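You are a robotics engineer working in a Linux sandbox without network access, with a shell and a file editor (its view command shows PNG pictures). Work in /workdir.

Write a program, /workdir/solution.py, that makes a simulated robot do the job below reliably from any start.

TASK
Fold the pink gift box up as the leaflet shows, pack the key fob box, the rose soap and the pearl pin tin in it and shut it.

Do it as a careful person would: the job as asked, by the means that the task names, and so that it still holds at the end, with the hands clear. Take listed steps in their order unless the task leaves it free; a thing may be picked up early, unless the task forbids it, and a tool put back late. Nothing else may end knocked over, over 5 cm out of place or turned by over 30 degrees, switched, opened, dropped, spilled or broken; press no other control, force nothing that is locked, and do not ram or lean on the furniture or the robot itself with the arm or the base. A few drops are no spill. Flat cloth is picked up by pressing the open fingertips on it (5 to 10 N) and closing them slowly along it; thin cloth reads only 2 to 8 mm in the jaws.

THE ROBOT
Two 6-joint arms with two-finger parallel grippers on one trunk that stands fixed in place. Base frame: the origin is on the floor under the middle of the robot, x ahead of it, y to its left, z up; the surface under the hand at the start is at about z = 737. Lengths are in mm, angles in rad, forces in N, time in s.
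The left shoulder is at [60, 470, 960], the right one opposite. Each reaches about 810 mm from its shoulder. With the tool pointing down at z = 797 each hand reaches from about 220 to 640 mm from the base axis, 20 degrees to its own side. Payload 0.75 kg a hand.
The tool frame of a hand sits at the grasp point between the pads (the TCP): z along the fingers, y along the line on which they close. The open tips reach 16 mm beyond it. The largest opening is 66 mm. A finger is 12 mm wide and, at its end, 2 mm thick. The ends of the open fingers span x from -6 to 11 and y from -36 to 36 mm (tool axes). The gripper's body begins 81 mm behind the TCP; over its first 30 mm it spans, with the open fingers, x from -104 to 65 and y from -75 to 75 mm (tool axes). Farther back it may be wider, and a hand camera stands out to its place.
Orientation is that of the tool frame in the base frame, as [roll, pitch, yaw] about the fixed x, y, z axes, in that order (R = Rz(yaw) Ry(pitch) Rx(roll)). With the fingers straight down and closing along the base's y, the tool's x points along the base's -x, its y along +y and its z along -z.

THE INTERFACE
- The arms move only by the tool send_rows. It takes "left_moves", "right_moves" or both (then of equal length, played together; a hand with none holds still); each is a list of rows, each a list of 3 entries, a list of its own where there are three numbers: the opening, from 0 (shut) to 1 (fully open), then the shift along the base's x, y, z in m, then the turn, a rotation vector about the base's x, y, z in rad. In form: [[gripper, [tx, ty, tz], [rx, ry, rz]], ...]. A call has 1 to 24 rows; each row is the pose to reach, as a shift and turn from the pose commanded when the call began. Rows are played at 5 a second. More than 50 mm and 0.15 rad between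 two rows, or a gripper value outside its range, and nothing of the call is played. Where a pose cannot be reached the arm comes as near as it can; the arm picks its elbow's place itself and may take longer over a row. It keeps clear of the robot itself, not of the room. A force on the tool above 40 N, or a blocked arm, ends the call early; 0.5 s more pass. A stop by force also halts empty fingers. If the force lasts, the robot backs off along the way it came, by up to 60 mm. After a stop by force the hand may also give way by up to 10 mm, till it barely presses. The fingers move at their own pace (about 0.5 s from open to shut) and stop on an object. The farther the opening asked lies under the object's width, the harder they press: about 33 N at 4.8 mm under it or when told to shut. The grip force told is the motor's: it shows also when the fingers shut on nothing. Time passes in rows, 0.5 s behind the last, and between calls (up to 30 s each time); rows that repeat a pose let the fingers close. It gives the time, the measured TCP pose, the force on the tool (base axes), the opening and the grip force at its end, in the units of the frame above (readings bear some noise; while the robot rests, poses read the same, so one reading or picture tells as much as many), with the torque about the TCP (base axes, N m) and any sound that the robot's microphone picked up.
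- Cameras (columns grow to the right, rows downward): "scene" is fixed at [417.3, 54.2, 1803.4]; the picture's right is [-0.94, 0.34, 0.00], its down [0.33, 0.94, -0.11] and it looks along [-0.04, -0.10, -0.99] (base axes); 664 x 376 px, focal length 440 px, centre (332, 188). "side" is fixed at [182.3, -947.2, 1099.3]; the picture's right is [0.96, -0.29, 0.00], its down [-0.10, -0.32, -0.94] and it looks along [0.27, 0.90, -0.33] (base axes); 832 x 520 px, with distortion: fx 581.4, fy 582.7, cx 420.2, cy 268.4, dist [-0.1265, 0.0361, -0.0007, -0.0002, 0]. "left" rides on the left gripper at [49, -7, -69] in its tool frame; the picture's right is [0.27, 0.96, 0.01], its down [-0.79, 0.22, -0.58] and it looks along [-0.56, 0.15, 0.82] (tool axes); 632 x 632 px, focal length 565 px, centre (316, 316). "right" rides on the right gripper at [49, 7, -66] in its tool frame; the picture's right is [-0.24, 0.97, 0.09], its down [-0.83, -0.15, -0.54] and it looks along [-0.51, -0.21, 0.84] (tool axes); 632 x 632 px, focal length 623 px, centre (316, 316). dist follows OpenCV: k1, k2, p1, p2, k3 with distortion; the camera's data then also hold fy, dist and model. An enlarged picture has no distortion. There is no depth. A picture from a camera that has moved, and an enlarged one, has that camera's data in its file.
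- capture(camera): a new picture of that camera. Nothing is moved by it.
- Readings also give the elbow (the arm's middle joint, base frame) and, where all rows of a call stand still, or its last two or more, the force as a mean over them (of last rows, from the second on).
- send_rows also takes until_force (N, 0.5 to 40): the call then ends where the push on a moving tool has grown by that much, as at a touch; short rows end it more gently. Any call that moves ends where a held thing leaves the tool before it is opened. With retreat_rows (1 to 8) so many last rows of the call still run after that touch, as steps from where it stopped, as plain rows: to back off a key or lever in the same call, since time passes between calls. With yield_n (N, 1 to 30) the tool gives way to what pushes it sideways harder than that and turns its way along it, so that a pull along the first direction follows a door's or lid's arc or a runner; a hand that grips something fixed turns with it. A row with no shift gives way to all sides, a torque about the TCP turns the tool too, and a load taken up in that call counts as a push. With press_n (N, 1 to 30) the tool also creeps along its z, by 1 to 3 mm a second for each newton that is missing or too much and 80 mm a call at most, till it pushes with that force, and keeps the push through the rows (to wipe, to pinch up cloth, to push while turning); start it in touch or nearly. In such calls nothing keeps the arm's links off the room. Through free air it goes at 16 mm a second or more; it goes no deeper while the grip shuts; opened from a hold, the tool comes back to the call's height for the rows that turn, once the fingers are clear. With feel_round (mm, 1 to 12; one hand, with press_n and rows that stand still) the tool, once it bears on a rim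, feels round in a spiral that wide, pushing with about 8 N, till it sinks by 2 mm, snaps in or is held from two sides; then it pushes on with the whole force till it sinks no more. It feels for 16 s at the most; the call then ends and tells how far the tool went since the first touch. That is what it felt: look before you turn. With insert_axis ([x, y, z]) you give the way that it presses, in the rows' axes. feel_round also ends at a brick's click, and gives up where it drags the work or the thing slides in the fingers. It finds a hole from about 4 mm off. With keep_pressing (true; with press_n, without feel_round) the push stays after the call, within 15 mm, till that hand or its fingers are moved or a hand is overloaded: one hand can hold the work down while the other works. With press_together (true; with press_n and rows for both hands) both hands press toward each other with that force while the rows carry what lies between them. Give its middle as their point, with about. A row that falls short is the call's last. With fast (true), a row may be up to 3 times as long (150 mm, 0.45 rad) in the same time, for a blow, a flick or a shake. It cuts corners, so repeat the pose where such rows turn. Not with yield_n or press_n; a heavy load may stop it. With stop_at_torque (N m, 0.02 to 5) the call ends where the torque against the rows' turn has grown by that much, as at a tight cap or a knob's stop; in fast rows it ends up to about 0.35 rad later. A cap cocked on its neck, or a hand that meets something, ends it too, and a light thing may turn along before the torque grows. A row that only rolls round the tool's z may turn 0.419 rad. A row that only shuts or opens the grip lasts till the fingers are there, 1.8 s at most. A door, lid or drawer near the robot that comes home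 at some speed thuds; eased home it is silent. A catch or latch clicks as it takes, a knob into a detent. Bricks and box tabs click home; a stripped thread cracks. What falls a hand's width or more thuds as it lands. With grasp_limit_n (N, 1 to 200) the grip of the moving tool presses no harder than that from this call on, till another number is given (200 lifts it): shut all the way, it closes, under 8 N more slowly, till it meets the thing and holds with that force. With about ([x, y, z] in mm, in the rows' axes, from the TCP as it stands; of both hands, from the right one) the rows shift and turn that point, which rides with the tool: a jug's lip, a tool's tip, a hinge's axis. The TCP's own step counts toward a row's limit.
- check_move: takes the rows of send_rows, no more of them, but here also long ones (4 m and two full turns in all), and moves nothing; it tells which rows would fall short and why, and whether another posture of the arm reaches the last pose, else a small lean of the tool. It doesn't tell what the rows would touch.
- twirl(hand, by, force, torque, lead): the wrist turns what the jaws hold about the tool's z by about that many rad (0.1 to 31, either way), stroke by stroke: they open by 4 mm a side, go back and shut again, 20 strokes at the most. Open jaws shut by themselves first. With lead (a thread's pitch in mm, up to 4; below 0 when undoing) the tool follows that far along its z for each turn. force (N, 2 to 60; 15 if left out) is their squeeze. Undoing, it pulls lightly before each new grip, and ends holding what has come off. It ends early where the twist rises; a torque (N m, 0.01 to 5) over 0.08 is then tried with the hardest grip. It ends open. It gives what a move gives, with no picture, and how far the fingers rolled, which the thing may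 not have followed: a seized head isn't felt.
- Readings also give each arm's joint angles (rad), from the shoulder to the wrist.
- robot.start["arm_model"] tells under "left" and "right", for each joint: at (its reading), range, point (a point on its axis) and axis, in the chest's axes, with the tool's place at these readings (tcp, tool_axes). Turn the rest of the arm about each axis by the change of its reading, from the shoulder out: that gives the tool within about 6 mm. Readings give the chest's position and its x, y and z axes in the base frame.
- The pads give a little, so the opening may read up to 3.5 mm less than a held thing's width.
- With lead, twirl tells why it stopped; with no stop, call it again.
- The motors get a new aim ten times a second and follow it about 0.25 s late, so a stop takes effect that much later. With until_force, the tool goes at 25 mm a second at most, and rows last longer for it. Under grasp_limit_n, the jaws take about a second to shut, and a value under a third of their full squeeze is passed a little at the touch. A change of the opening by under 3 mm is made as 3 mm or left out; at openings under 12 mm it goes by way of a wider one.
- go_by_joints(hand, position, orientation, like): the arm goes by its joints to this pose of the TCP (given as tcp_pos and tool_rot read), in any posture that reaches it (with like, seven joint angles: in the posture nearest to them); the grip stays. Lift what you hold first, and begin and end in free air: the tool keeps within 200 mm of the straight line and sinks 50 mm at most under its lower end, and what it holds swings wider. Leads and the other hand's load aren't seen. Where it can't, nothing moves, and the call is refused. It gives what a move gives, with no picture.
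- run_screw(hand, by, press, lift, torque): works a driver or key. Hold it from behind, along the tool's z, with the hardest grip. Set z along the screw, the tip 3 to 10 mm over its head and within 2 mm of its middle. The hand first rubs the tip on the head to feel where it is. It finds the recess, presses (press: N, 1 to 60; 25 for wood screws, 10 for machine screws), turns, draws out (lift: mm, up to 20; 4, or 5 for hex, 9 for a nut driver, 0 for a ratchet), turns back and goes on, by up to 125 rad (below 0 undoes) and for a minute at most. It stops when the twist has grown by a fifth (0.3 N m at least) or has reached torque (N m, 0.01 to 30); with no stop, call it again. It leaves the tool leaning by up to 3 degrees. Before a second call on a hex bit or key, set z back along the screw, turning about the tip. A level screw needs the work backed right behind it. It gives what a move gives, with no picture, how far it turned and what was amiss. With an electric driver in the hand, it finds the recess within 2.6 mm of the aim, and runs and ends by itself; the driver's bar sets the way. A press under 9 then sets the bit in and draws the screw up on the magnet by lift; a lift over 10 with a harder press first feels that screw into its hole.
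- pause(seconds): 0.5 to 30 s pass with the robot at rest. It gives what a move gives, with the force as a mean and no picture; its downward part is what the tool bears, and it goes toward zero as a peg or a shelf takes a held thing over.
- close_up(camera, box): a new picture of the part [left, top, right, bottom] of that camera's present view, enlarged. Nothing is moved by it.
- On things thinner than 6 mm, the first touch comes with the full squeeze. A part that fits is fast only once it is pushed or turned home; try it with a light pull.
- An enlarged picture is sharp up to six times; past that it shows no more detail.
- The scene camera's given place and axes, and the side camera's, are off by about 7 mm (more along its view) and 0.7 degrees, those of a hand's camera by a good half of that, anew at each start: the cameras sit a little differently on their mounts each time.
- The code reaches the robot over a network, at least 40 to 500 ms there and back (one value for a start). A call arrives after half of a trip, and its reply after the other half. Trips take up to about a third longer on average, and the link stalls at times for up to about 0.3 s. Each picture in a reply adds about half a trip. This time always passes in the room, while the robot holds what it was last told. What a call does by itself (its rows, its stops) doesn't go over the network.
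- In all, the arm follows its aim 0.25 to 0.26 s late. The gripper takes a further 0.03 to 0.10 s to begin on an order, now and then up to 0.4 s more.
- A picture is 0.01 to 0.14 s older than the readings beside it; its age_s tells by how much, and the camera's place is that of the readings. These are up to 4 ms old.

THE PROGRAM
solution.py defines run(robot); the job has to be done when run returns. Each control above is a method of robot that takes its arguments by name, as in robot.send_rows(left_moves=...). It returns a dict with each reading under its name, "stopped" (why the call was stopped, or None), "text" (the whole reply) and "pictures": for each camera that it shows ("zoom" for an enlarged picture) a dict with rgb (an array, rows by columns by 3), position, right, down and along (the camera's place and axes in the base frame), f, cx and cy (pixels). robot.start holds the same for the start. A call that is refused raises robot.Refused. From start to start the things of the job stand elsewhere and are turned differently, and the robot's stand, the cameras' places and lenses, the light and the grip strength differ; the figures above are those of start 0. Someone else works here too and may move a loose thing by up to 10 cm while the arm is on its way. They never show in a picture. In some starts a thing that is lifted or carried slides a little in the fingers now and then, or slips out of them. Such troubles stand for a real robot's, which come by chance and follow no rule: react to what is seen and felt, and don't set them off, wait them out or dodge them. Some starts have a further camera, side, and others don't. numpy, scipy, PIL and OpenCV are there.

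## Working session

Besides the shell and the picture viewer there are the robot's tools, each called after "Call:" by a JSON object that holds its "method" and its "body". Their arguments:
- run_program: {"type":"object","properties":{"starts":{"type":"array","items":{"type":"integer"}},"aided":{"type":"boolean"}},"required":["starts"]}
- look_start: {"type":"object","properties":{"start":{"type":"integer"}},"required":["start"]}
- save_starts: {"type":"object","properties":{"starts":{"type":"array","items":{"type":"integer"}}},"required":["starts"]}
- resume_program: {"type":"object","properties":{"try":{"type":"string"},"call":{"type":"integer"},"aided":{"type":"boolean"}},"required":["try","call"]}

Start 0 reads:
time: 0.0
left_tcp_pos: [374.4, 183.8, 992.9]
left_tool_rot: [3.129, -0.013, 3.138]
left_contact_force: [-0.5, 0.4, -0.3]
left_torque: [-0.03, -0.03, -0.03]
left_gripper_width: 66.0
left_grasp_force: 0.0
left_joint angles: [0.738, 0.25, 0.0, 1.466, 0.0, 1.443, 0.735]
left_elbow: [157.0, 381.1, 1236.0]
right_tcp_pos: [379.4, -171.4, 973.0]
right_tool_rot: [-3.129, -0.012, -3.136]
right_contact_force: [0.7, -0.2, 0.4]
right_torque: [0.01, -0.02, 0.0]
right_gripper_width: 66.0
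right_grasp_force: 0.1
right_joint angles: [0.752, 0.302, 0.0, 1.456, 0.0, 1.401, 0.747]
right_elbow: [166.9, -369.9, 1229.0]
chest position: [0.2, -0.0, 959.9]
chest axes: [[1.0, 0.0, 0.0], [0.0, 1.0, 0.0], [0.0, 0.0, 1.0]]
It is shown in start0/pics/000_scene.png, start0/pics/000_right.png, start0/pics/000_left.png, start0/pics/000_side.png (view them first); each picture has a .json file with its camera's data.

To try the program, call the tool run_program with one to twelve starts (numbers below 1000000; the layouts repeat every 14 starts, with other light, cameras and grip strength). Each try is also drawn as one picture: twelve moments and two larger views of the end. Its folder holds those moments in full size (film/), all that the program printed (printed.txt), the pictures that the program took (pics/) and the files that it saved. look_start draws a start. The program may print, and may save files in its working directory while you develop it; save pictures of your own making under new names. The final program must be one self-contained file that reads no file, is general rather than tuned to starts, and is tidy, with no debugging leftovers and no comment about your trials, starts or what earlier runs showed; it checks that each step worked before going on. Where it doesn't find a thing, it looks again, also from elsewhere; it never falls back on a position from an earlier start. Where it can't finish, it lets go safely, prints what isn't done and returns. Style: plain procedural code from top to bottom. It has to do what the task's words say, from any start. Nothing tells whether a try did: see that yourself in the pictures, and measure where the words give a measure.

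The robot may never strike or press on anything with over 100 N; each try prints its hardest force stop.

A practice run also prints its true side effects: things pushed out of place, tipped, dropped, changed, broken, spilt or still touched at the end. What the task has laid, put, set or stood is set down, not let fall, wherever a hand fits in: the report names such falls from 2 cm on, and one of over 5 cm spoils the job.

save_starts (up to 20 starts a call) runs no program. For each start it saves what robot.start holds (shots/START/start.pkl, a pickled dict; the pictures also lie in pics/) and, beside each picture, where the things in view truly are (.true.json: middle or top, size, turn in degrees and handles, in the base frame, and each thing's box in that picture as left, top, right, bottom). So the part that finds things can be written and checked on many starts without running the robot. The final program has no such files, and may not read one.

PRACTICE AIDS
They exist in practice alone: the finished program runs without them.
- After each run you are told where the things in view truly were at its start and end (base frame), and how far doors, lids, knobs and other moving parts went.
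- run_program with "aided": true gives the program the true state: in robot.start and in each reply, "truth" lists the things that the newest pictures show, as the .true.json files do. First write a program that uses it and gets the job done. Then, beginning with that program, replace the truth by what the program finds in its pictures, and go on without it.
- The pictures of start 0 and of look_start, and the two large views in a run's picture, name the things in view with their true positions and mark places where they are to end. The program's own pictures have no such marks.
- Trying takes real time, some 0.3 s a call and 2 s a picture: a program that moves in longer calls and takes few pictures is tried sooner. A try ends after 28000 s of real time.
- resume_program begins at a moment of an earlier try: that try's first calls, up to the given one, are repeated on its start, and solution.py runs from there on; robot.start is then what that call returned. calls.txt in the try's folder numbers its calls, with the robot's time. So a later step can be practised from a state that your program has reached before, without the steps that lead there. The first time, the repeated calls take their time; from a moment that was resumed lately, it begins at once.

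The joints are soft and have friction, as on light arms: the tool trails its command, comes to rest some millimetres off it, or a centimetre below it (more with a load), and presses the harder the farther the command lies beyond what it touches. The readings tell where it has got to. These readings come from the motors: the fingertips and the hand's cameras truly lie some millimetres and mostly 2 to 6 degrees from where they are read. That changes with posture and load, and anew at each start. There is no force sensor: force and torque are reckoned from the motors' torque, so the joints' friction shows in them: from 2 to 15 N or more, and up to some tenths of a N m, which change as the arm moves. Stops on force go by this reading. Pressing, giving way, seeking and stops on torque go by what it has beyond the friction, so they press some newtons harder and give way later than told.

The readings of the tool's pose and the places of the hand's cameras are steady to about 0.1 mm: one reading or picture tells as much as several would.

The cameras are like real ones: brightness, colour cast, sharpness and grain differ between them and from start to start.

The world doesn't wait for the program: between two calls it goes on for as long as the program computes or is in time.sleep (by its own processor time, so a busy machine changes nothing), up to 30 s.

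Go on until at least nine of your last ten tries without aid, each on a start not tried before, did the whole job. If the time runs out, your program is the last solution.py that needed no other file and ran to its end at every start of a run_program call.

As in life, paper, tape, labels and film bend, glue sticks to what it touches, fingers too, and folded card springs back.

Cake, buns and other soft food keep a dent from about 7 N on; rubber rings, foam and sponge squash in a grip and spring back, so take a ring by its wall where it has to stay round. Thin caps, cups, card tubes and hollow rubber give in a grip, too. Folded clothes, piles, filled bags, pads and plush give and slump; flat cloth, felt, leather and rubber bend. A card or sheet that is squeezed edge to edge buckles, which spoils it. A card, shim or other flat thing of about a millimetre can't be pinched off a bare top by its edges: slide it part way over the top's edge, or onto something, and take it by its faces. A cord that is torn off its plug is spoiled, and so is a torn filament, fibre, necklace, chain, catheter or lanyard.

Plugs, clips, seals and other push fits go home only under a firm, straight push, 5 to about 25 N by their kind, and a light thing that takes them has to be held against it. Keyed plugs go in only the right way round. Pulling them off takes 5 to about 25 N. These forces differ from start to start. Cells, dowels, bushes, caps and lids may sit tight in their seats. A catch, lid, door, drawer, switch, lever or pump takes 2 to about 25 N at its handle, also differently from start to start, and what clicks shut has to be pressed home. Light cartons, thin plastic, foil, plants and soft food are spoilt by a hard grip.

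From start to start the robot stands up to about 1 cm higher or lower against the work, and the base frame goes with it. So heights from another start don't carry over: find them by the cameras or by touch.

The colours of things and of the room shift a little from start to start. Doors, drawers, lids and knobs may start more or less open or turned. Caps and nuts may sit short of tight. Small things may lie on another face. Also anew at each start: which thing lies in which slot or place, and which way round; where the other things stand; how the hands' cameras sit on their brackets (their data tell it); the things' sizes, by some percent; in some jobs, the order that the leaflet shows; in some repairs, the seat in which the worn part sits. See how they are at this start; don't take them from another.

```bash
cd /workdir; ls -laR . | head -50; cat start0/pics/*.json; nproc; free -g; python3 -c "import cv2, scipy, numpy; print(cv2.__version__, scipy.__version__, numpy.__version__)"
```

```text
.:
total 16
drwxr-xr-x  4 agent agent 4096 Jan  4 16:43 .
drwxr-xr-x 22 root  root  4096 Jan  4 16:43 ..
drwxr-xr-x  2 agent agent 4096 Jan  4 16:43 pics
drwxr-xr-x  3 agent agent 4096 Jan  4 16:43 start0

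./pics:
total 8
drwxr-xr-x 2 agent agent 4096 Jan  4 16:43 .
drwxr-xr-x 4 agent agent 4096 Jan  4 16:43 ..

./start0:
total 12
drwxr-xr-x 3 agent agent 4096 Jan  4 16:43 .
drwxr-xr-x 4 agent agent 4096 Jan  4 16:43 ..
drwxr-xr-x 2 agent agent 4096 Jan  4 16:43 pics

./start0/pics:
total 1916
drwxr-xr-x 2 agent agent   4096 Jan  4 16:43 .
drwxr-xr-x 3 agent agent   4096 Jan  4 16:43 ..
-rw-r--r-- 1 agent agent    196 Jan  1  1970 000_left.json
-rw-r--r-- 1 agent agent 490970 Jan  1  1970 000_left.png
-rw-r--r-- 1 agent agent    198 Jan  1  1970 000_right.json
-rw-r--r-- 1 agent agent 486899 Jan  1  1970 000_right.png
-rw-r--r-- 1 agent agent    193 Jan  1  1970 000_scene.json
-rw-r--r-- 1 agent agent 321258 Jan  1  1970 000_scene.png
-rw-r--r-- 1 agent agent    277 Jan  1  1970 000_side.json
-rw-r--r-- 1 agent agent 632525 Jan  1  1970 000_side.png
{"position": [326.3, 174.9, 1062.5], "right": [-0.2631, 0.9647, 0.0074], "down": [0.7944, 0.2123, 0.5691], "along": [0.5475, 0.1557, -0.8222], "f": 565.2, "cx": 316.0, "cy": 316.0, "age_s": 0.054}{"position": [331.5, -163.8, 1039.8], "right": [0.2321, 0.9668, -0.107], "down": [0.8356, -0.1419, 0.5306], "along": [0.4979, -0.2125, -0.8408], "f": 622.6, "cx": 316.0, "cy": 316.0, "age_s": 0.023}{"position": [417.3, 54.2, 1803.4], "right": [-0.9416, 0.3367, 0.0], "down": [0.3348, 0.9362, -0.1073], "along": [-0.0361, -0.101, -0.9942], "f": 439.6, "cx": 332.0, "cy": 188.0, "age_s": 0.08}{"position": [182.3, -947.2, 1099.3], "right": [0.9572, -0.2895, 0.0], "down": [-0.0957, -0.3165, -0.9438], "along": [0.2732, 0.9034, -0.3306], "f": 581.4, "cx": 420.2, "cy": 268.4, "fy": 582.7, "dist": [-0.1265, 0.0361, -0.0007, -0.0002, 0], "model": "radial", "age_s": 0.056}2
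               total        used        free      shared  buff/cache   available
Mem:               3           0           3           0           0           3
Swap:              0           0           0
4.12.0 1.16.1 2.3.5
```

View /workdir/start0/pics/000_scene.png

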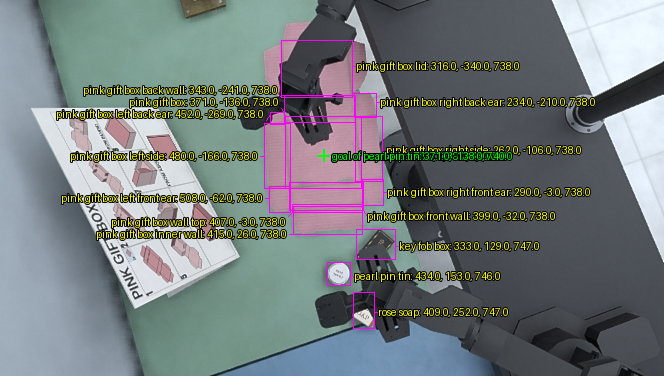

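View /workdir/start0/pics/000_side.png

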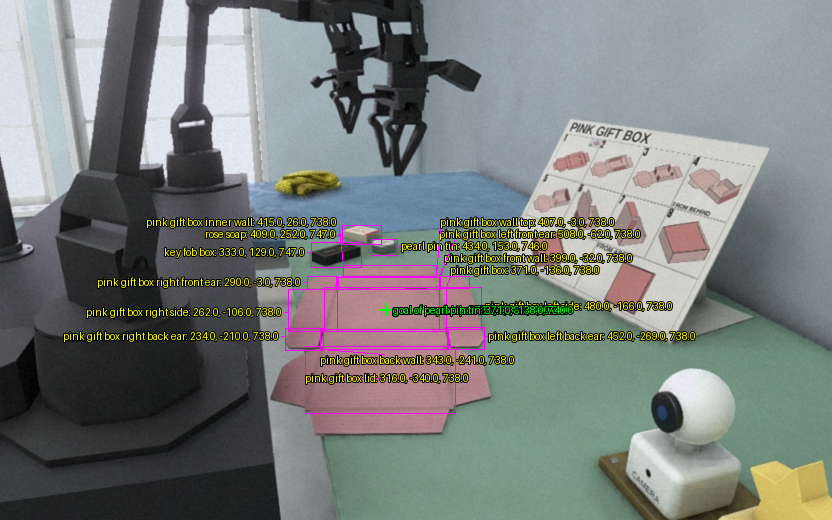

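View /workdir/start0/pics/000_left.png

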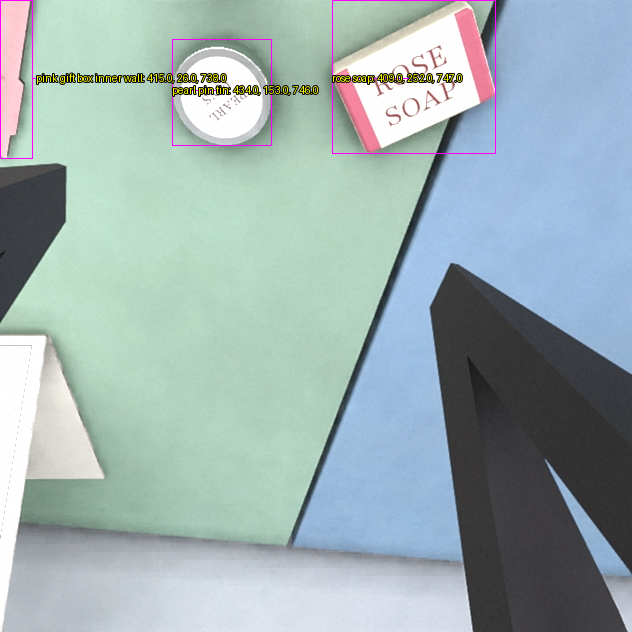

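View /workdir/start0/pics/000_right.png

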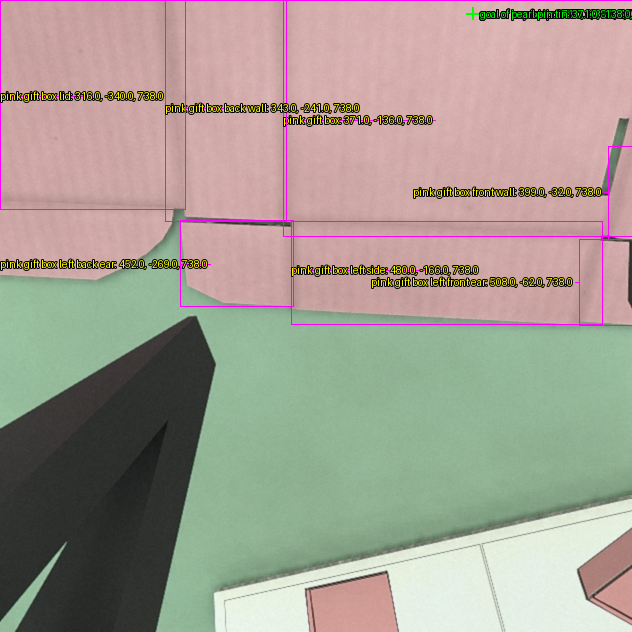

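Call:
{"method": "save_starts", "body": {"starts": [0,1,2,3,4,5,6,7,8,9,10,11,12,13,14,15,16,17,18,19]}}

```text
shots/0: start.pkl, pics/000_scene.true.json, pics/000_right.true.json, pics/000_left.true.json, pics/000_side.true.json
shots/1: start.pkl, pics/000_scene.true.json, pics/000_right.true.json, pics/000_left.true.json, pics/000_side.true.json
shots/2: start.pkl, pics/000_scene.true.json, pics/000_right.true.json, pics/000_left.true.json, pics/000_side.true.json
shots/3: start.pkl, pics/000_scene.true.json, pics/000_right.true.json, pics/000_left.true.json, pics/000_side.true.json
shots/4: start.pkl, pics/000_scene.true.json, pics/000_right.true.json, pics/000_left.true.json, pics/000_side.true.json
shots/5: start.pkl, pics/000_scene.true.json, pics/000_right.true.json, pics/000_left.true.json, pics/000_side.true.json
shots/6: start.pkl, pics/000_scene.true.json, pics/000_right.true.json, pics/000_left.true.json, pics/000_side.true.json
shots/7: start.pkl, pics/000_scene.true.json, pics/000_right.true.json, pics/000_left.true.json, pics/000_side.true.json
shots/8: start.pkl, pics/000_scene.true.json, pics/000_right.true.json, pics/000_left.true.json, pics/000_side.true.json
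shots/9: start.pkl, pics/000_scene.true.json, pics/000_right.true.json, pics/000_left.true.json, pics/000_side.true.json
shots/10: start.pkl, pics/000_scene.true.json, pics/000_right.true.json, pics/000_left.true.json, pics/000_side.true.json
shots/11: start.pkl, pics/000_scene.true.json, pics/000_right.true.json, pics/000_left.true.json, pics/000_side.true.json
shots/12: start.pkl, pics/000_scene.true.json, pics/000_right.true.json, pics/000_left.true.json, pics/000_side.true.json
shots/13: start.pkl, pics/000_scene.true.json, pics/000_right.true.json, pics/000_left.true.json, pics/000_side.true.json
shots/14: start.pkl, pics/000_scene.true.json, pics/000_right.true.json, pics/000_left.true.json, pics/000_side.true.json
shots/15: start.pkl, pics/000_scene.true.json, pics/000_right.true.json, pics/000_left.true.json, pics/000_side.true.json
shots/16: start.pkl, pics/000_scene.true.json, pics/000_right.true.json, pics/000_left.true.json, pics/000_side.true.json
shots/17: start.pkl, pics/000_scene.true.json, pics/000_right.true.json, pics/000_left.true.json, pics/000_side.true.json
shots/18: start.pkl, pics/000_scene.true.json, pics/000_right.true.json, pics/000_left.true.json, pics/000_side.true.json
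shots/19: start.pkl, pics/000_scene.true.json, pics/000_right.true.json, pics/000_left.true.json, pics/000_side.true.json
```

```bash
cd /workdir; ls shots/0 shots/0/pics; cat shots/0/pics/000_scene.true.json; echo; python3 -c "
import pickle
d=pickle.load(open('shots/0/start.pkl','rb'))
for k,v in d.items():
    if k=='pictures':
        for c,p in v.items(): print(c,{a:(b if a!='rgb' else b.shape) for a,b in p.items()})
    else: print(k,repr(v))
"
```

```text
shots/0:
pics
start.pkl

shots/0/pics:
000_left.json
000_left.png
000_left.true.json
000_right.json
000_right.png
000_right.true.json
000_scene.json
000_scene.png
000_scene.true.json
000_side.json
000_side.png
000_side.true.json
{"time_s": 0.0, "things": [{"name": "pink gift box", "centre": [371.0, -136.0, 738.0], "size": [173.0, 163.0, 3.0], "yaw": 165.0, "tilt": 0, "foot_top_z": [737.0, 740.0], "box": [285, 116, 361, 188]}, {"name": "key fob box", "centre": [333.0, 129.0, 747.0], "size": [88.0, 47.0, 20.0], "yaw": -150.0, "tilt": 0, "foot_top_z": [737.0, 756.0], "box": [356, 229, 395, 259]}, {"name": "pink gift box inside", "top": [371.0, -138.0, 740.0], "size": [146.0, 126.0], "yaw": 165.0}, {"name": "rose soap", "centre": [409.0, 252.0, 747.0], "size": [75.0, 49.0, 20.0], "yaw": 127.0, "tilt": 0, "foot_top_z": [737.0, 757.0], "box": [353, 292, 374, 328]}, {"name": "pearl pin tin", "centre": [434.0, 153.0, 746.0], "size": [52.0, 52.0, 18.0], "yaw": -42.0, "tilt": 0, "foot_top_z": [737.0, 755.0], "box": [327, 262, 350, 285]}, {"name": "pink gift box back wall", "centre": [343.0, -241.0, 738.0], "moves": "turns", "axis": [-0.97, 0.26, 0.0], "pivot": [350.0, -215.0, 738.0], "now": -0.0, "shut_open": [90.0, 0.0], "box": [284, 95, 355, 122]}, {"name": "pink gift box left side", "centre": [480.0, -166.0, 738.0], "moves":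 "turns", "axis": [-0.26, -0.97, 0.0], "pivot": [454.0, -159.0, 738.0], "now": -0.0, "shut_open": [90.0, 0.0], "box": [264, 123, 290, 188]}, {"name": "pink gift box left back ear", "centre": [452.0, -269.0, 738.0], "handles": [[436.0, -289.0, 738.0]], "moves": "turns", "axis": [-0.97, 0.26, 0.0], "pivot": [460.0, -241.0, 738.0], "now": 0.0, "shut_open": [90.0, 0.0], "box": [270, 112, 284, 124]}, {"name": "pink gift box right side", "centre": [262.0, -106.0, 738.0], "moves": "turns", "axis": [0.26, 0.97, 0.0], "pivot": [287.0, -113.0, 738.0], "now": -0.0, "shut_open": [90.0, 0.0], "box": [355, 116, 382, 181]}, {"name": "pink gift box front wall", "centre": [399.0, -32.0, 738.0], "moves": "turns", "axis": [0.97, -0.26, 0.0], "pivot": [392.0, -57.0, 738.0], "now": -0.0, "shut_open": [90.0, 0.0], "box": [289, 182, 363, 210]}, {"name": "pink gift box right back ear", "centre": [234.0, -210.0, 738.0], "handles": [[232.0, -233.0, 738.0]], "moves": "turns", "axis": [-0.97, 0.26, 0.0], "pivot": [241.0, -182.0, 738.0], "now": 0.0, "shut_open": [90.0, 0.0], "box": [354, 93, 376, 117]}, {"name": "pink gift box left front ear", "centre": [508.0, -62.0, 738.0], "handles": [[504.0, -37.0, 738.0]], "moves": "turns", "axis": [0.97, -0.26, 0.0], "pivot": [501.0, -90.0, 738.0], "now": -0.0, "shut_open": [90.0, 0.0], "box": [269, 186, 290, 212]}, {"name": "pink gift box wall top", "centre": [407.0, -3.0, 738.0], "moves": "turns", "axis": [0.97, -0.26, 0.0], "pivot": [406.0, -6.0, 738.0], "now": -0.0, "shut_open": [90.0, 0.0], "box": [292, 204, 362, 212]}, {"name": "pink gift box lid", "centre": [316.0, -340.0, 738.0], "moves": "turns", "axis": [-0.97, 0.26, 0.0], "pivot": [336.0, -266.0, 738.0], "now": 0.0, "shut_open": [90.0, 0.0], "box": [281, 40, 352, 97]}, {"name": "pink gift box inner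 wall", "centre": [415.0, 26.0, 738.0], "handles": [[420.0, 43.0, 738.0]], "moves": "turns", "axis": [0.97, -0.26, 0.0], "pivot": [408.0, 0.0, 738.0], "now": -0.0, "shut_open": [90.0, 0.0], "box": [293, 206, 362, 234]}, {"name": "pink gift box right front ear", "centre": [290.0, -3.0, 738.0], "handles": [[300.0, 18.0, 738.0]], "moves": "turns", "axis": [0.97, -0.26, 0.0], "pivot": [282.0, -31.0, 738.0], "now": -0.0, "shut_open": [90.0, 0.0], "box": [362, 179, 383, 205]}]}
stopped None
text 'time: 0.0\nleft_tcp_pos: [374.4, 183.8, 992.9]\nleft_tool_rot: [3.129, -0.013, 3.138]\nleft_contact_force: [-0.5, 0.4, -0.3]\nleft_torque: [-0.03, -0.03, -0.03]\nleft_gripper_width: 66.0\nleft_grasp_force: 0.0\nleft_joint angles: [0.738, 0.25, 0.0, 1.466, 0.0, 1.443, 0.735]\nleft_elbow: [157.0, 381.1, 1236.0]\nright_tcp_pos: [379.4, -171.4, 973.0]\nright_tool_rot: [-3.129, -0.012, -3.136]\nright_contact_force: [0.7, -0.2, 0.4]\nright_torque: [0.01, -0.02, 0.0]\nright_gripper_width: 66.0\nright_grasp_force: 0.1\nright_joint angles: [0.752, 0.302, 0.0, 1.456, 0.0, 1.401, 0.747]\nright_elbow: [166.9, -369.9, 1229.0]\nchest position: [0.2, -0.0, 959.9]\nchest axes: [[1.0, 0.0, 0.0], [0.0, 1.0, 0.0], [0.0, 0.0, 1.0]]'
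time 0.0
left_tcp_pos [374.4, 183.8, 992.9]
left_tool_rot [3.129, -0.013, 3.138]
left_contact_force [-0.5, 0.4, -0.3]
left_torque [-0.03, -0.03, -0.03]
left_gripper_width 66.0
left_grasp_force 0.0
left_joint angles [0.738, 0.25, 0.0, 1.466, 0.0, 1.443, 0.735]
left_elbow [157.0, 381.1, 1236.0]
right_tcp_pos [379.4, -171.4, 973.0]
right_tool_rot [-3.129, -0.012, -3.136]
right_contact_force [0.7, -0.2, 0.4]
right_torque [0.01, -0.02, 0.0]
right_gripper_width 66.0
right_grasp_force 0.1
right_joint angles [0.752, 0.302, 0.0, 1.456, 0.0, 1.401, 0.747]
right_elbow [166.9, -369.9, 1229.0]
chest position [0.2, -0.0, 959.9]
chest axes [[1.0, 0.0, 0.0], [0.0, 1.0, 0.0], [0.0, 0.0, 1.0]]
scene {'position': array([ 417.3,   54.2, 1803.4]), 'right': array([-0.9416,  0.3367,  0.    ]), 'down': array([ 0.3348,  0.9362, -0.1073]), 'along': array([-0.0361, -0.101 , -0.9942]), 'f': 439.6, 'cx': 332.0, 'cy': 188.0, 'age_s': 0.08, 'rgb': (376, 664, 3)}
right {'position': array([ 331.5, -163.8, 1039.8]), 'right': array([ 0.2321,  0.9668, -0.107 ]), 'down': array([ 0.8356, -0.1419,  0.5306]), 'along': array([ 0.4979, -0.2125, -0.8408]), 'f': 622.6, 'cx': 316.0, 'cy': 316.0, 'age_s': 0.023, 'rgb': (632, 632, 3)}
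left {'position': array([ 326.3,  174.9, 1062.5]), 'right': array([-0.2631,  0.9647,  0.0074]), 'down': array([0.7944, 0.2123, 0.5691]), 'along': array([ 0.5475,  0.1557, -0.8222]), 'f': 565.2, 'cx': 316.0, 'cy': 316.0, 'age_s': 0.054, 'rgb': (632, 632, 3)}
side {'position': array([ 182.3, -947.2, 1099.3]), 'right': array([ 0.9572, -0.2895,  0.    ]), 'down': array([-0.0957, -0.3165, -0.9438]), 'along': array([ 0.2732,  0.9034, -0.3306]), 'f': 581.4, 'cx': 420.2, 'cy': 268.4, 'fy': 582.7, 'dist': array([-0.1265,  0.0361, -0.0007, -0.0002,  0.    ]), 'model': 'radial', 'age_s': 0.056, 'rgb': (520, 832, 3)}
arm_model {'left': {'at': [0.73862, 0.24941, 0.0, 1.46677, -0.0007, 1.44286, 0.73513], 'range': [[-3.05433, 3.05433], [-1.81514, 1.22173], [0.0, 0.0], [0.03491, 3.10669], [-3.05433, 3.05433], [-1.8326, 2.19911], [-3.05433, 3.05433]], 'point': [[60.0, 470.0, -48.0], [60.0, 470.0, 0.0], [60.0, 470.0, 0.0], [157.4, 381.3, 276.0], [303.7, 248.1, 247.1], [376.9, 181.5, 232.6], [375.6, 182.8, 127.8]], 'axis': [[0.0, 0.0, -1.0], [0.6732, 0.7394, 0.0], [0.0, 0.0, 0.0], [0.6732, 0.7394, 0.0], [-0.7316, 0.6661, 0.1448], [0.6733, 0.7394, 0.0006], [0.0125, -0.0122, 0.9998]], 'slides': [False, False, False, False, False, False, False], 'tcp': [374.5, 183.9, 32.9], 'tool_axes': [[-0.9999, 0.0026, 0.0117], [0.0028, 0.9999, 0.0122], [-0.0117, 0.0122, -0.9999]]}, 'right': {'at': [0.75206, 0.30177, 0.0, 1.4563, -0.00052, 1.40185, 0.7463], 'range': [[-3.05433, 3.05433], [-1.81514, 1.22173], [0.0, 0.0], [0.03491, 3.10669], [-3.05433, 3.05433], [-1.8326, 2.19911], [-3.05433, 3.05433]], 'point': [[60.0, -470.0, -48.1], [60.0, -470.0, 0.0], [60.0, -470.0, 0.0], [166.7, -370.2, 268.7], [310.2, -236.0, 231.5], [381.9, -168.9, 212.9], [380.5, -170.2, 108.1]], 'axis': [[0.0, 0.0, 1.0], [-0.6831,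 0.7303, 0.0], [0.0, 0.0, 0.0], [-0.6831, 0.7303, 0.0], [0.7175, 0.6712, -0.1862], [-0.6832, 0.7302, -0.0006], [-0.013, -0.0129, -0.9998]], 'slides': [False, False, False, False, False, False, False], 'tcp': [379.4, -171.5, 13.2], 'tool_axes': [[-0.9999, -0.0051, 0.0122], [-0.0052, 0.9999, -0.0129], [-0.0122, -0.0129, -0.9998]]}}
```

```bash
cd /workdir; mkdir -p v; python3 -c "
import cv2,numpy as np
ims=[cv2.imread(f'shots/{i}/pics/000_scene.png') for i in range(15)]
print([i.shape for i in ims])
for i,m in enumerate(ims): cv2.putText(m,str(i),(10,30),0,1,(0,0,255),2)
ims=[cv2.resize(m,(664,376)) for m in ims]
cv2.imwrite('v/scenes.png',np.vstack([np.hstack(ims[i*3:i*3+3]) for i in range(5)]))
"
```

```text
[(376, 664, 3), (376, 664, 3), (376, 664, 3), (376, 664, 3), (376, 664, 3), (376, 664, 3), (376, 664, 3), (376, 664, 3), (376, 664, 3), (376, 664, 3), (376, 664, 3), (376, 664, 3), (376, 664, 3), (376, 664, 3), (376, 664, 3)]
```

View /workdir/v/scenes.png

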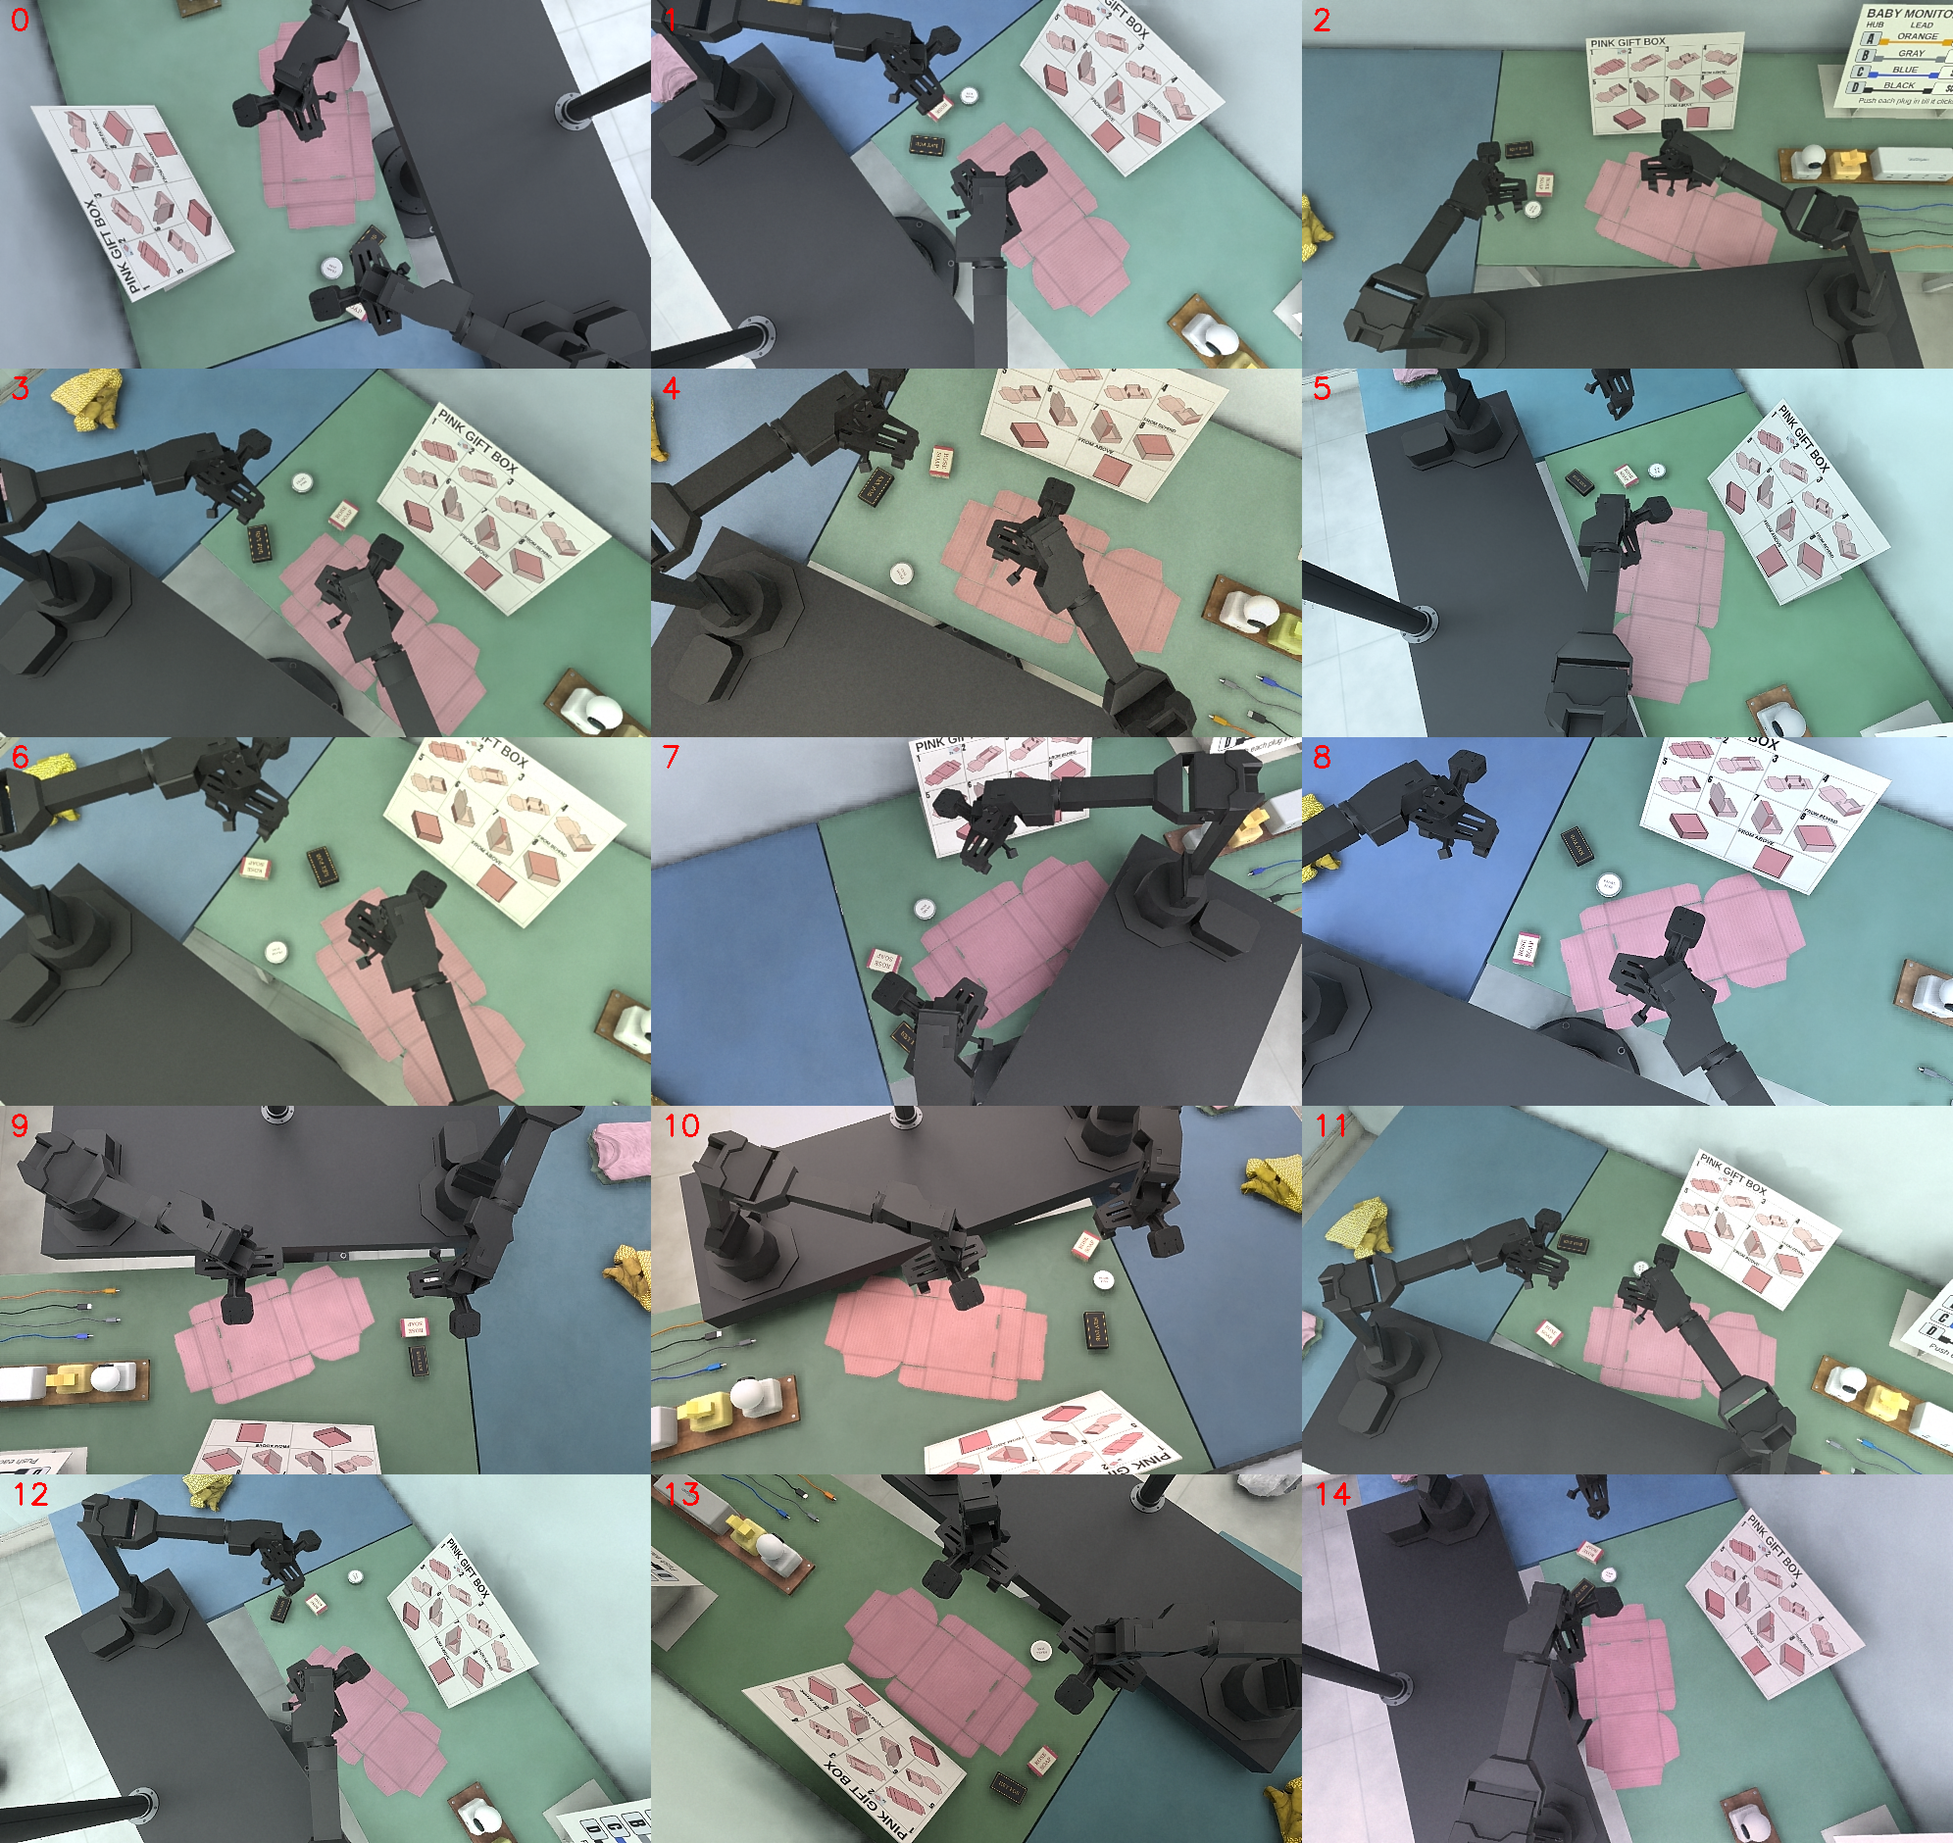

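```bash
cd /workdir; cat > tab.py <<'E'
import json,pickle,glob,sys,numpy as np
for i in map(int,sys.argv[1:]):
    th={}
    for f in glob.glob(f'shots/{i}/pics/*.true.json'):
        for t in json.load(open(f))['things']: th[t['name']]=t
    d=pickle.load(open(f'shots/{i}/start.pkl','rb'))
    print(i,list(d['pictures']),'scene',d['pictures']['scene']['position'],d['pictures']['scene']['f'],d['pictures']['scene'].get('dist'), 'L',d['left_tcp_pos'],'R',d['right_tcp_pos'])
    for n in ['pink gift box','pink gift box inside','key fob box','rose soap','pearl pin tin']:
        if n in th: t=th[n]; print('    ',n,t.get('centre',t.get('top')),t['size'],t['yaw'],t.get('tilt'),t.get('foot_top_z'))
    print('    others',[n for n in th if not n.startswith('pink') and n not in ('key fob box','rose soap','pearl pin tin')])
E
python3 tab.py $(seq 0 19)
cat > solution.py <<'E'
import numpy as np
def run(robot):
    robot.close_up(camera='side', box=[510,110,780,340])
    robot.close_up(camera='side', box=[530,130,660,240])
    robot.close_up(camera='side', box=[630,140,770,280])
    rows=lambda d,n:[[1,list(np.array(d)*(i+1)/n),[0,0,0]] for i in range(n)]
    r=robot.send_rows(left_moves=rows([0,.3,.05],10),right_moves=rows([0,-.42,.05],10))
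    print(r['text'], list(r['pictures']))
    robot.capture(camera='scene')
    robot.close_up(camera='scene', box=[210,10,440,240])
    robot.close_up(camera='scene', box=[255,150,395,240])
    robot.close_up(camera='scene', box=[255,10,395,130])
    robot.close_up(camera='side', box=[260,250,510,440])
E
```

```text
0 ['scene', 'right', 'left', 'side'] scene [ 417.3   54.2 1803.4] 439.6 None L [374.4, 183.8, 992.9] R [379.4, -171.4, 973.0]
     pink gift box [371.0, -136.0, 738.0] [173.0, 163.0, 3.0] 165.0 0 [737.0, 740.0]
     pink gift box inside [371.0, -138.0, 740.0] [146.0, 126.0] 165.0 None None
     key fob box [333.0, 129.0, 747.0] [88.0, 47.0, 20.0] -150.0 0 [737.0, 756.0]
     rose soap [409.0, 252.0, 747.0] [75.0, 49.0, 20.0] 127.0 0 [737.0, 757.0]
     pearl pin tin [434.0, 153.0, 746.0] [52.0, 52.0, 18.0] -42.0 0 [737.0, 755.0]
    others []
1 ['scene', 'right', 'left', 'side'] scene [ 271.1 -170.4 1745.9] 400.5 None L [378.5, 173.1, 968.4] R [336.9, -102.8, 1009.4]
     pink gift box [478.0, -113.0, 735.0] [173.0, 163.0, 3.0] 180.0 0 [734.0, 737.0]
     pink gift box inside [478.0, -115.0, 737.0] [146.0, 126.0] 180.0 None None
     key fob box [354.0, 151.0, 743.0] [89.0, 47.0, 19.0] 136.0 0 [734.0, 753.0]
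     rose soap [444.0, 217.0, 743.0] [70.0, 46.0, 19.0] -172.0 0 [734.0, 753.0]
     pearl pin tin [528.0, 192.0, 744.0] [51.0, 51.0, 20.0] 138.0 0 [734.0, 754.0]
    others []
2 ['scene', 'right', 'left', 'side'] scene [ -63.7   83.9 2090.5] 516.5 None L [337.8, 343.7, 973.1] R [348.3, -52.0, 985.8]
     pink gift box [387.0, -42.0, 735.0] [173.0, 163.0, 3.0] 152.0 0 [733.0, 736.0]
     pink gift box inside [386.0, -44.0, 736.0] [146.0, 126.0] 152.0 None None
     key fob box [602.0, 343.0, 743.0] [81.0, 43.0, 19.0] -88.0 0 [733.0, 752.0]
     rose soap [484.0, 272.0, 743.0] [70.0, 46.0, 19.0] 171.0 0 [733.0, 752.0]
     pearl pin tin [412.0, 308.0, 742.0] [51.0, 51.0, 18.0] 148.0 0 [733.0, 751.0]
    others []
3 ['scene', 'right', 'left', 'side'] scene [ 200.   -86.  1769.3] 451.7 None L [374.0, 262.5, 981.3] R [348.6, -46.7, 973.8]
     pink gift box [395.0, -35.0, 739.0] [173.0, 163.0, 3.0] 170.0 0 [738.0, 741.0]
     pink gift box inside [395.0, -37.0, 741.0] [146.0, 126.0] 170.0 None None
     key fob box [388.0, 256.0, 747.0] [91.0, 48.0, 18.0] -134.0 0 [738.0, 756.0]
     rose soap [569.0, 128.0, 747.0] [72.0, 47.0, 19.0] -1.0 0 [738.0, 756.0]
     pearl pin tin [581.0, 265.0, 748.0] [57.0, 57.0, 20.0] -14.0 0 [738.0, 758.0]
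    others []
4 ['scene', 'right', 'left', 'side'] scene [ 197.3   38.1 1776.1] 476.3 None L [406.6, 319.3, 1011.5] R [352.4, 13.1, 969.8]
     pink gift box [395.0, -13.0, 735.0] [173.0, 163.0, 3.0] -179.0 0 [734.0, 737.0]
     pink gift box inside [395.0, -15.0, 737.0] [146.0, 126.0] -179.0 None None
     key fob box [404.0, 385.0, 743.0] [84.0, 44.0, 19.0] 174.0 0 [734.0, 753.0]
     rose soap [523.0, 276.0, 743.0] [70.0, 46.0, 20.0] -164.0 0 [734.0, 753.0]
     pearl pin tin [251.0, 241.0, 743.0] [52.0, 52.0, 19.0] 58.0 0 [734.0, 752.0]
    others []
5 ['scene', 'right', 'left', 'side'] scene [ 178.7 -343.5 1729.1] 391.3 None L [389.2, 254.1, 1034.4] R [282.2, -53.3, 938.7]
     pink gift box [409.0, -80.0, 735.0] [173.0, 163.0, 3.0] 147.0 0 [733.0, 736.0]
     pink gift box inside [409.0, -82.0, 736.0] [146.0, 126.0] 147.0 None None
     key fob box [277.0, 271.0, 743.0] [83.0, 44.0, 19.0] 112.0 0 [733.0, 752.0]
     rose soap [412.0, 236.0, 743.0] [69.0, 46.0, 19.0] -78.0 0 [733.0, 753.0]
     pearl pin tin [502.0, 215.0, 743.0] [51.0, 51.0, 20.0] 73.0 0 [733.0, 753.0]
    others []
6 ['scene', 'right', 'left', 'side'] scene [ 123.6 -120.5 1776.6] 504.4 None L [388.1, 259.9, 1051.0] R [348.5, -47.8, 990.2]
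     pink gift box [419.0, -78.0, 734.0] [173.0, 163.0, 3.0] 161.0 0 [733.0, 736.0]
     pink gift box inside [419.0, -79.0, 736.0] [146.0, 126.0] 161.0 None None
     key fob box [519.0, 209.0, 742.0] [92.0, 49.0, 18.0] 58.0 0 [733.0, 751.0]
     rose soap [421.0, 330.0, 742.0] [68.0, 44.0, 19.0] 118.0 0 [733.0, 752.0]
     pearl pin tin [294.0, 162.0, 742.0] [53.0, 53.0, 19.0] 143.0 0 [733.0, 752.0]
    others []
7 ['scene', 'right', 'left', 'side'] scene [ 234.2   56.4 1765.9] 445.9 None L [285.6, 36.1, 1048.9] R [423.0, -303.4, 962.3]
     pink gift box [326.0, -194.0, 737.0] [173.0, 163.0, 3.0] 157.0 0 [735.0, 738.0]
     pink gift box inside [325.0, -196.0, 738.0] [146.0, 126.0] 157.0 None None
     key fob box [377.0, 89.0, 746.0] [87.0, 46.0, 20.0] 172.0 0 [735.0, 756.0]
     rose soap [537.0, -26.0, 745.0] [72.0, 48.0, 20.0] 16.0 0 [735.0, 755.0]
     pearl pin tin [529.0, -186.0, 745.0] [54.0, 54.0, 19.0] 82.0 0 [735.0, 755.0]
    others ['box leaflet']
8 ['scene', 'right', 'left', 'side'] scene [ 231.   -94.9 1750.3] 476.9 None L [439.5, 284.5, 967.2] R [327.9, -129.5, 994.9]
     pink gift box [423.0, -93.0, 734.0] [173.0, 163.0, 3.0] -143.0 0 [732.0, 735.0]
     pink gift box inside [424.0, -95.0, 735.0] [146.0, 126.0] -143.0 None None
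     key fob box [589.0, 160.0, 742.0] [84.0, 44.0, 19.0] 51.0 0 [732.0, 752.0]
     rose soap [327.0, 167.0, 743.0] [69.0, 46.0, 21.0] 11.0 0 [732.0, 754.0]
     pearl pin tin [529.0, 56.0, 741.0] [58.0, 58.0, 18.0] -84.0 0 [732.0, 750.0]
    others []
9 ['scene', 'right', 'left', 'side'] scene [ 460.6   96.3 1815.8] 407.5 None L [321.8, 339.0, 1000.9] R [285.6, -39.3, 1058.5]
     pink gift box [404.0, -90.0, 733.0] [173.0, 163.0, 3.0] 17.0 0 [732.0, 735.0]
     pink gift box inside [404.0, -88.0, 735.0] [146.0, 126.0] 17.0 None None
     key fob box [476.0, 358.0, 741.0] [79.0, 42.0, 18.0] -176.0 0 [732.0, 750.0]
     rose soap [387.0, 352.0, 742.0] [74.0, 49.0, 21.0] -89.0 0 [732.0, 753.0]
     pearl pin tin [265.0, 401.0, 741.0] [56.0, 56.0, 18.0] 35.0 0 [732.0, 750.0]
    others []
10 ['scene', 'right', 'left', 'side'] scene [ 668.6 -138.2 1739.1] 430.5 None L [381.5, 279.8, 990.0] R [341.8, -79.7, 970.3]
     pink gift box [401.0, -68.0, 739.0] [173.0, 163.0, 3.0] 150.0 0 [737.0, 740.0]
     pink gift box inside [400.0, -70.0, 740.0] [146.0, 126.0] 150.0 None None
     key fob box [507.0, 230.0, 747.0] [89.0, 47.0, 20.0] -21.0 0 [737.0, 757.0]
     rose soap [295.0, 312.0, 747.0] [74.0, 48.0, 19.0] 125.0 0 [737.0, 757.0]
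     pearl pin tin [400.0, 308.0, 746.0] [51.0, 51.0, 18.0] 67.0 0 [737.0, 755.0]
    others []
11 ['scene', 'right', 'left', 'side'] scene [ -35.5 -174.6 2109.8] 516.5 None L [319.2, 151.3, 1053.6] R [334.5, -109.7, 1034.3]
     pink gift box [351.0, -132.0, 734.0] [173.0, 163.0, 3.0] -169.0 0 [733.0, 736.0]
     pink gift box inside [352.0, -134.0, 736.0] [146.0, 126.0] -169.0 None None
     key fob box [556.0, 201.0, 742.0] [90.0, 47.0, 19.0] -82.0 0 [733.0, 752.0]
     rose soap [275.0, 159.0, 743.0] [70.0, 46.0, 20.0] -108.0 0 [733.0, 753.0]
     pearl pin tin [547.0, -18.0, 743.0] [50.0, 50.0, 19.0] -163.0 0 [733.0, 752.0]
    others []
12 ['scene', 'right', 'left', 'side'] scene [ 213.1 -205.8 1797. ] 349.5 None L [413.2, 249.6, 978.8] R [276.5, -82.4, 1065.4]
     pink gift box [404.0, -80.0, 742.0] [173.0, 163.0, 3.0] -169.0 0 [741.0, 744.0]
     pink gift box inside [404.0, -82.0, 744.0] [146.0, 126.0] -169.0 None None
     key fob box [408.0, 305.0, 751.0] [88.0, 46.0, 20.0] -142.0 0 [741.0, 761.0]
     rose soap [515.0, 251.0, 750.0] [70.0, 46.0, 20.0] 94.0 0 [741.0, 760.0]
     pearl pin tin [687.0, 258.0, 750.0] [55.0, 55.0, 19.0] 76.0 0 [741.0, 760.0]
    others []
13 ['scene', 'right', 'left', 'side'] scene [ 576.6   97.6 1754. ] 411.1 None L [323.6, 141.5, 1027.8] R [329.2, -126.7, 1054.8]
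     pink gift box [465.0, -59.0, 737.0] [173.0, 163.0, 3.0] -176.0 0 [735.0, 738.0]
     pink gift box inside [466.0, -60.0, 738.0] [146.0, 126.0] -176.0 None None
     key fob box [577.0, 200.0, 745.0] [80.0, 42.0, 20.0] 102.0 0 [735.0, 755.0]
     rose soap [476.0, 221.0, 745.0] [66.0, 43.0, 19.0] 178.0 0 [735.0, 754.0]
     pearl pin tin [267.0, 47.0, 745.0] [55.0, 55.0, 20.0] -42.0 0 [735.0, 755.0]
    others []
14 ['scene', 'right', 'left', 'side'] scene [ 288.5 -393.4 1756.2] 371.0 None L [441.5, 243.3, 970.9] R [260.1, -126.1, 1070.0]
     pink gift box [371.0, -136.0, 738.0] [173.0, 163.0, 3.0] 165.0 0 [737.0, 740.0]
     pink gift box inside [371.0, -138.0, 740.0] [146.0, 126.0] 165.0 None None
     key fob box [333.0, 129.0, 747.0] [88.0, 47.0, 20.0] -150.0 0 [737.0, 756.0]
     rose soap [409.0, 252.0, 747.0] [75.0, 49.0, 20.0] 127.0 0 [737.0, 757.0]
     pearl pin tin [434.0, 153.0, 746.0] [52.0, 52.0, 18.0] -42.0 0 [737.0, 755.0]
    others []
15 ['scene', 'right', 'left', 'side'] scene [ 252.5  151.  1704.1] 333.1 None L [262.7, 119.6, 1066.5] R [273.4, -91.4, 1053.7]
     pink gift box [478.0, -113.0, 735.0] [173.0, 163.0, 3.0] 180.0 0 [734.0, 737.0]
     pink gift box inside [478.0, -115.0, 737.0] [146.0, 126.0] 180.0 None None
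     key fob box [354.0, 151.0, 743.0] [89.0, 47.0, 19.0] 136.0 0 [734.0, 753.0]
     rose soap [444.0, 217.0, 743.0] [70.0, 46.0, 19.0] -172.0 0 [734.0, 753.0]
     pearl pin tin [528.0, 192.0, 744.0] [51.0, 51.0, 20.0] 138.0 0 [734.0, 754.0]
    others []
16 ['scene', 'right', 'left', 'side'] scene [  81.   167.1 1759.2] 446.6 None L [423.0, 294.0, 1049.3] R [352.9, -9.1, 1014.4]
     pink gift box [387.0, -42.0, 735.0] [173.0, 163.0, 3.0] 152.0 0 [733.0, 736.0]
     pink gift box inside [386.0, -44.0, 736.0] [146.0, 126.0] 152.0 None None
     key fob box [602.0, 343.0, 743.0] [81.0, 43.0, 19.0] -88.0 0 [733.0, 752.0]
     rose soap [484.0, 272.0, 743.0] [70.0, 46.0, 19.0] 171.0 0 [733.0, 752.0]
     pearl pin tin [412.0, 308.0, 742.0] [51.0, 51.0, 18.0] 148.0 0 [733.0, 751.0]
    others []
17 ['scene', 'right', 'left', 'side'] scene [ 218.7  134.  1760.4] 386.6 None L [436.7, 311.2, 1025.9] R [341.8, -82.0, 976.9]
     pink gift box [395.0, -35.0, 739.0] [173.0, 163.0, 3.0] 170.0 0 [738.0, 741.0]
     pink gift box inside [395.0, -37.0, 741.0] [146.0, 126.0] 170.0 None None
     key fob box [388.0, 256.0, 747.0] [91.0, 48.0, 18.0] -134.0 0 [738.0, 756.0]
     rose soap [569.0, 128.0, 747.0] [72.0, 47.0, 19.0] -1.0 0 [738.0, 756.0]
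     pearl pin tin [581.0, 265.0, 748.0] [57.0, 57.0, 20.0] -14.0 0 [738.0, 758.0]
    others []
18 ['scene', 'right', 'left', 'side'] scene [ 372.8   77.9 1781.4] 332.4 None L [320.6, 359.9, 1002.3] R [286.9, -28.3, 1068.2]
     pink gift box [395.0, -13.0, 735.0] [173.0, 163.0, 3.0] -179.0 0 [734.0, 737.0]
     pink gift box inside [395.0, -15.0, 737.0] [146.0, 126.0] -179.0 None None
     key fob box [404.0, 385.0, 743.0] [84.0, 44.0, 19.0] 174.0 0 [734.0, 753.0]
     rose soap [523.0, 276.0, 743.0] [70.0, 46.0, 20.0] -164.0 0 [734.0, 753.0]
     pearl pin tin [252.0, 241.0, 743.0] [52.0, 52.0, 19.0] 58.0 0 [734.0, 752.0]
    others []
19 ['scene', 'right', 'left', 'side'] scene [ 207.  -308.3 1747. ] 395.0 None L [458.6, 374.2, 1022.0] R [344.9, -67.0, 990.8]
     pink gift box [409.0, -80.0, 735.0] [173.0, 163.0, 3.0] 147.0 0 [733.0, 736.0]
     pink gift box inside [409.0, -82.0, 736.0] [146.0, 126.0] 147.0 None None
     key fob box [277.0, 271.0, 743.0] [83.0, 44.0, 19.0] 112.0 0 [733.0, 752.0]
     rose soap [412.0, 236.0, 743.0] [69.0, 46.0, 19.0] -78.0 0 [733.0, 753.0]
     pearl pin tin [502.0, 215.0, 743.0] [51.0, 51.0, 20.0] 73.0 0 [733.0, 753.0]
    others []
```

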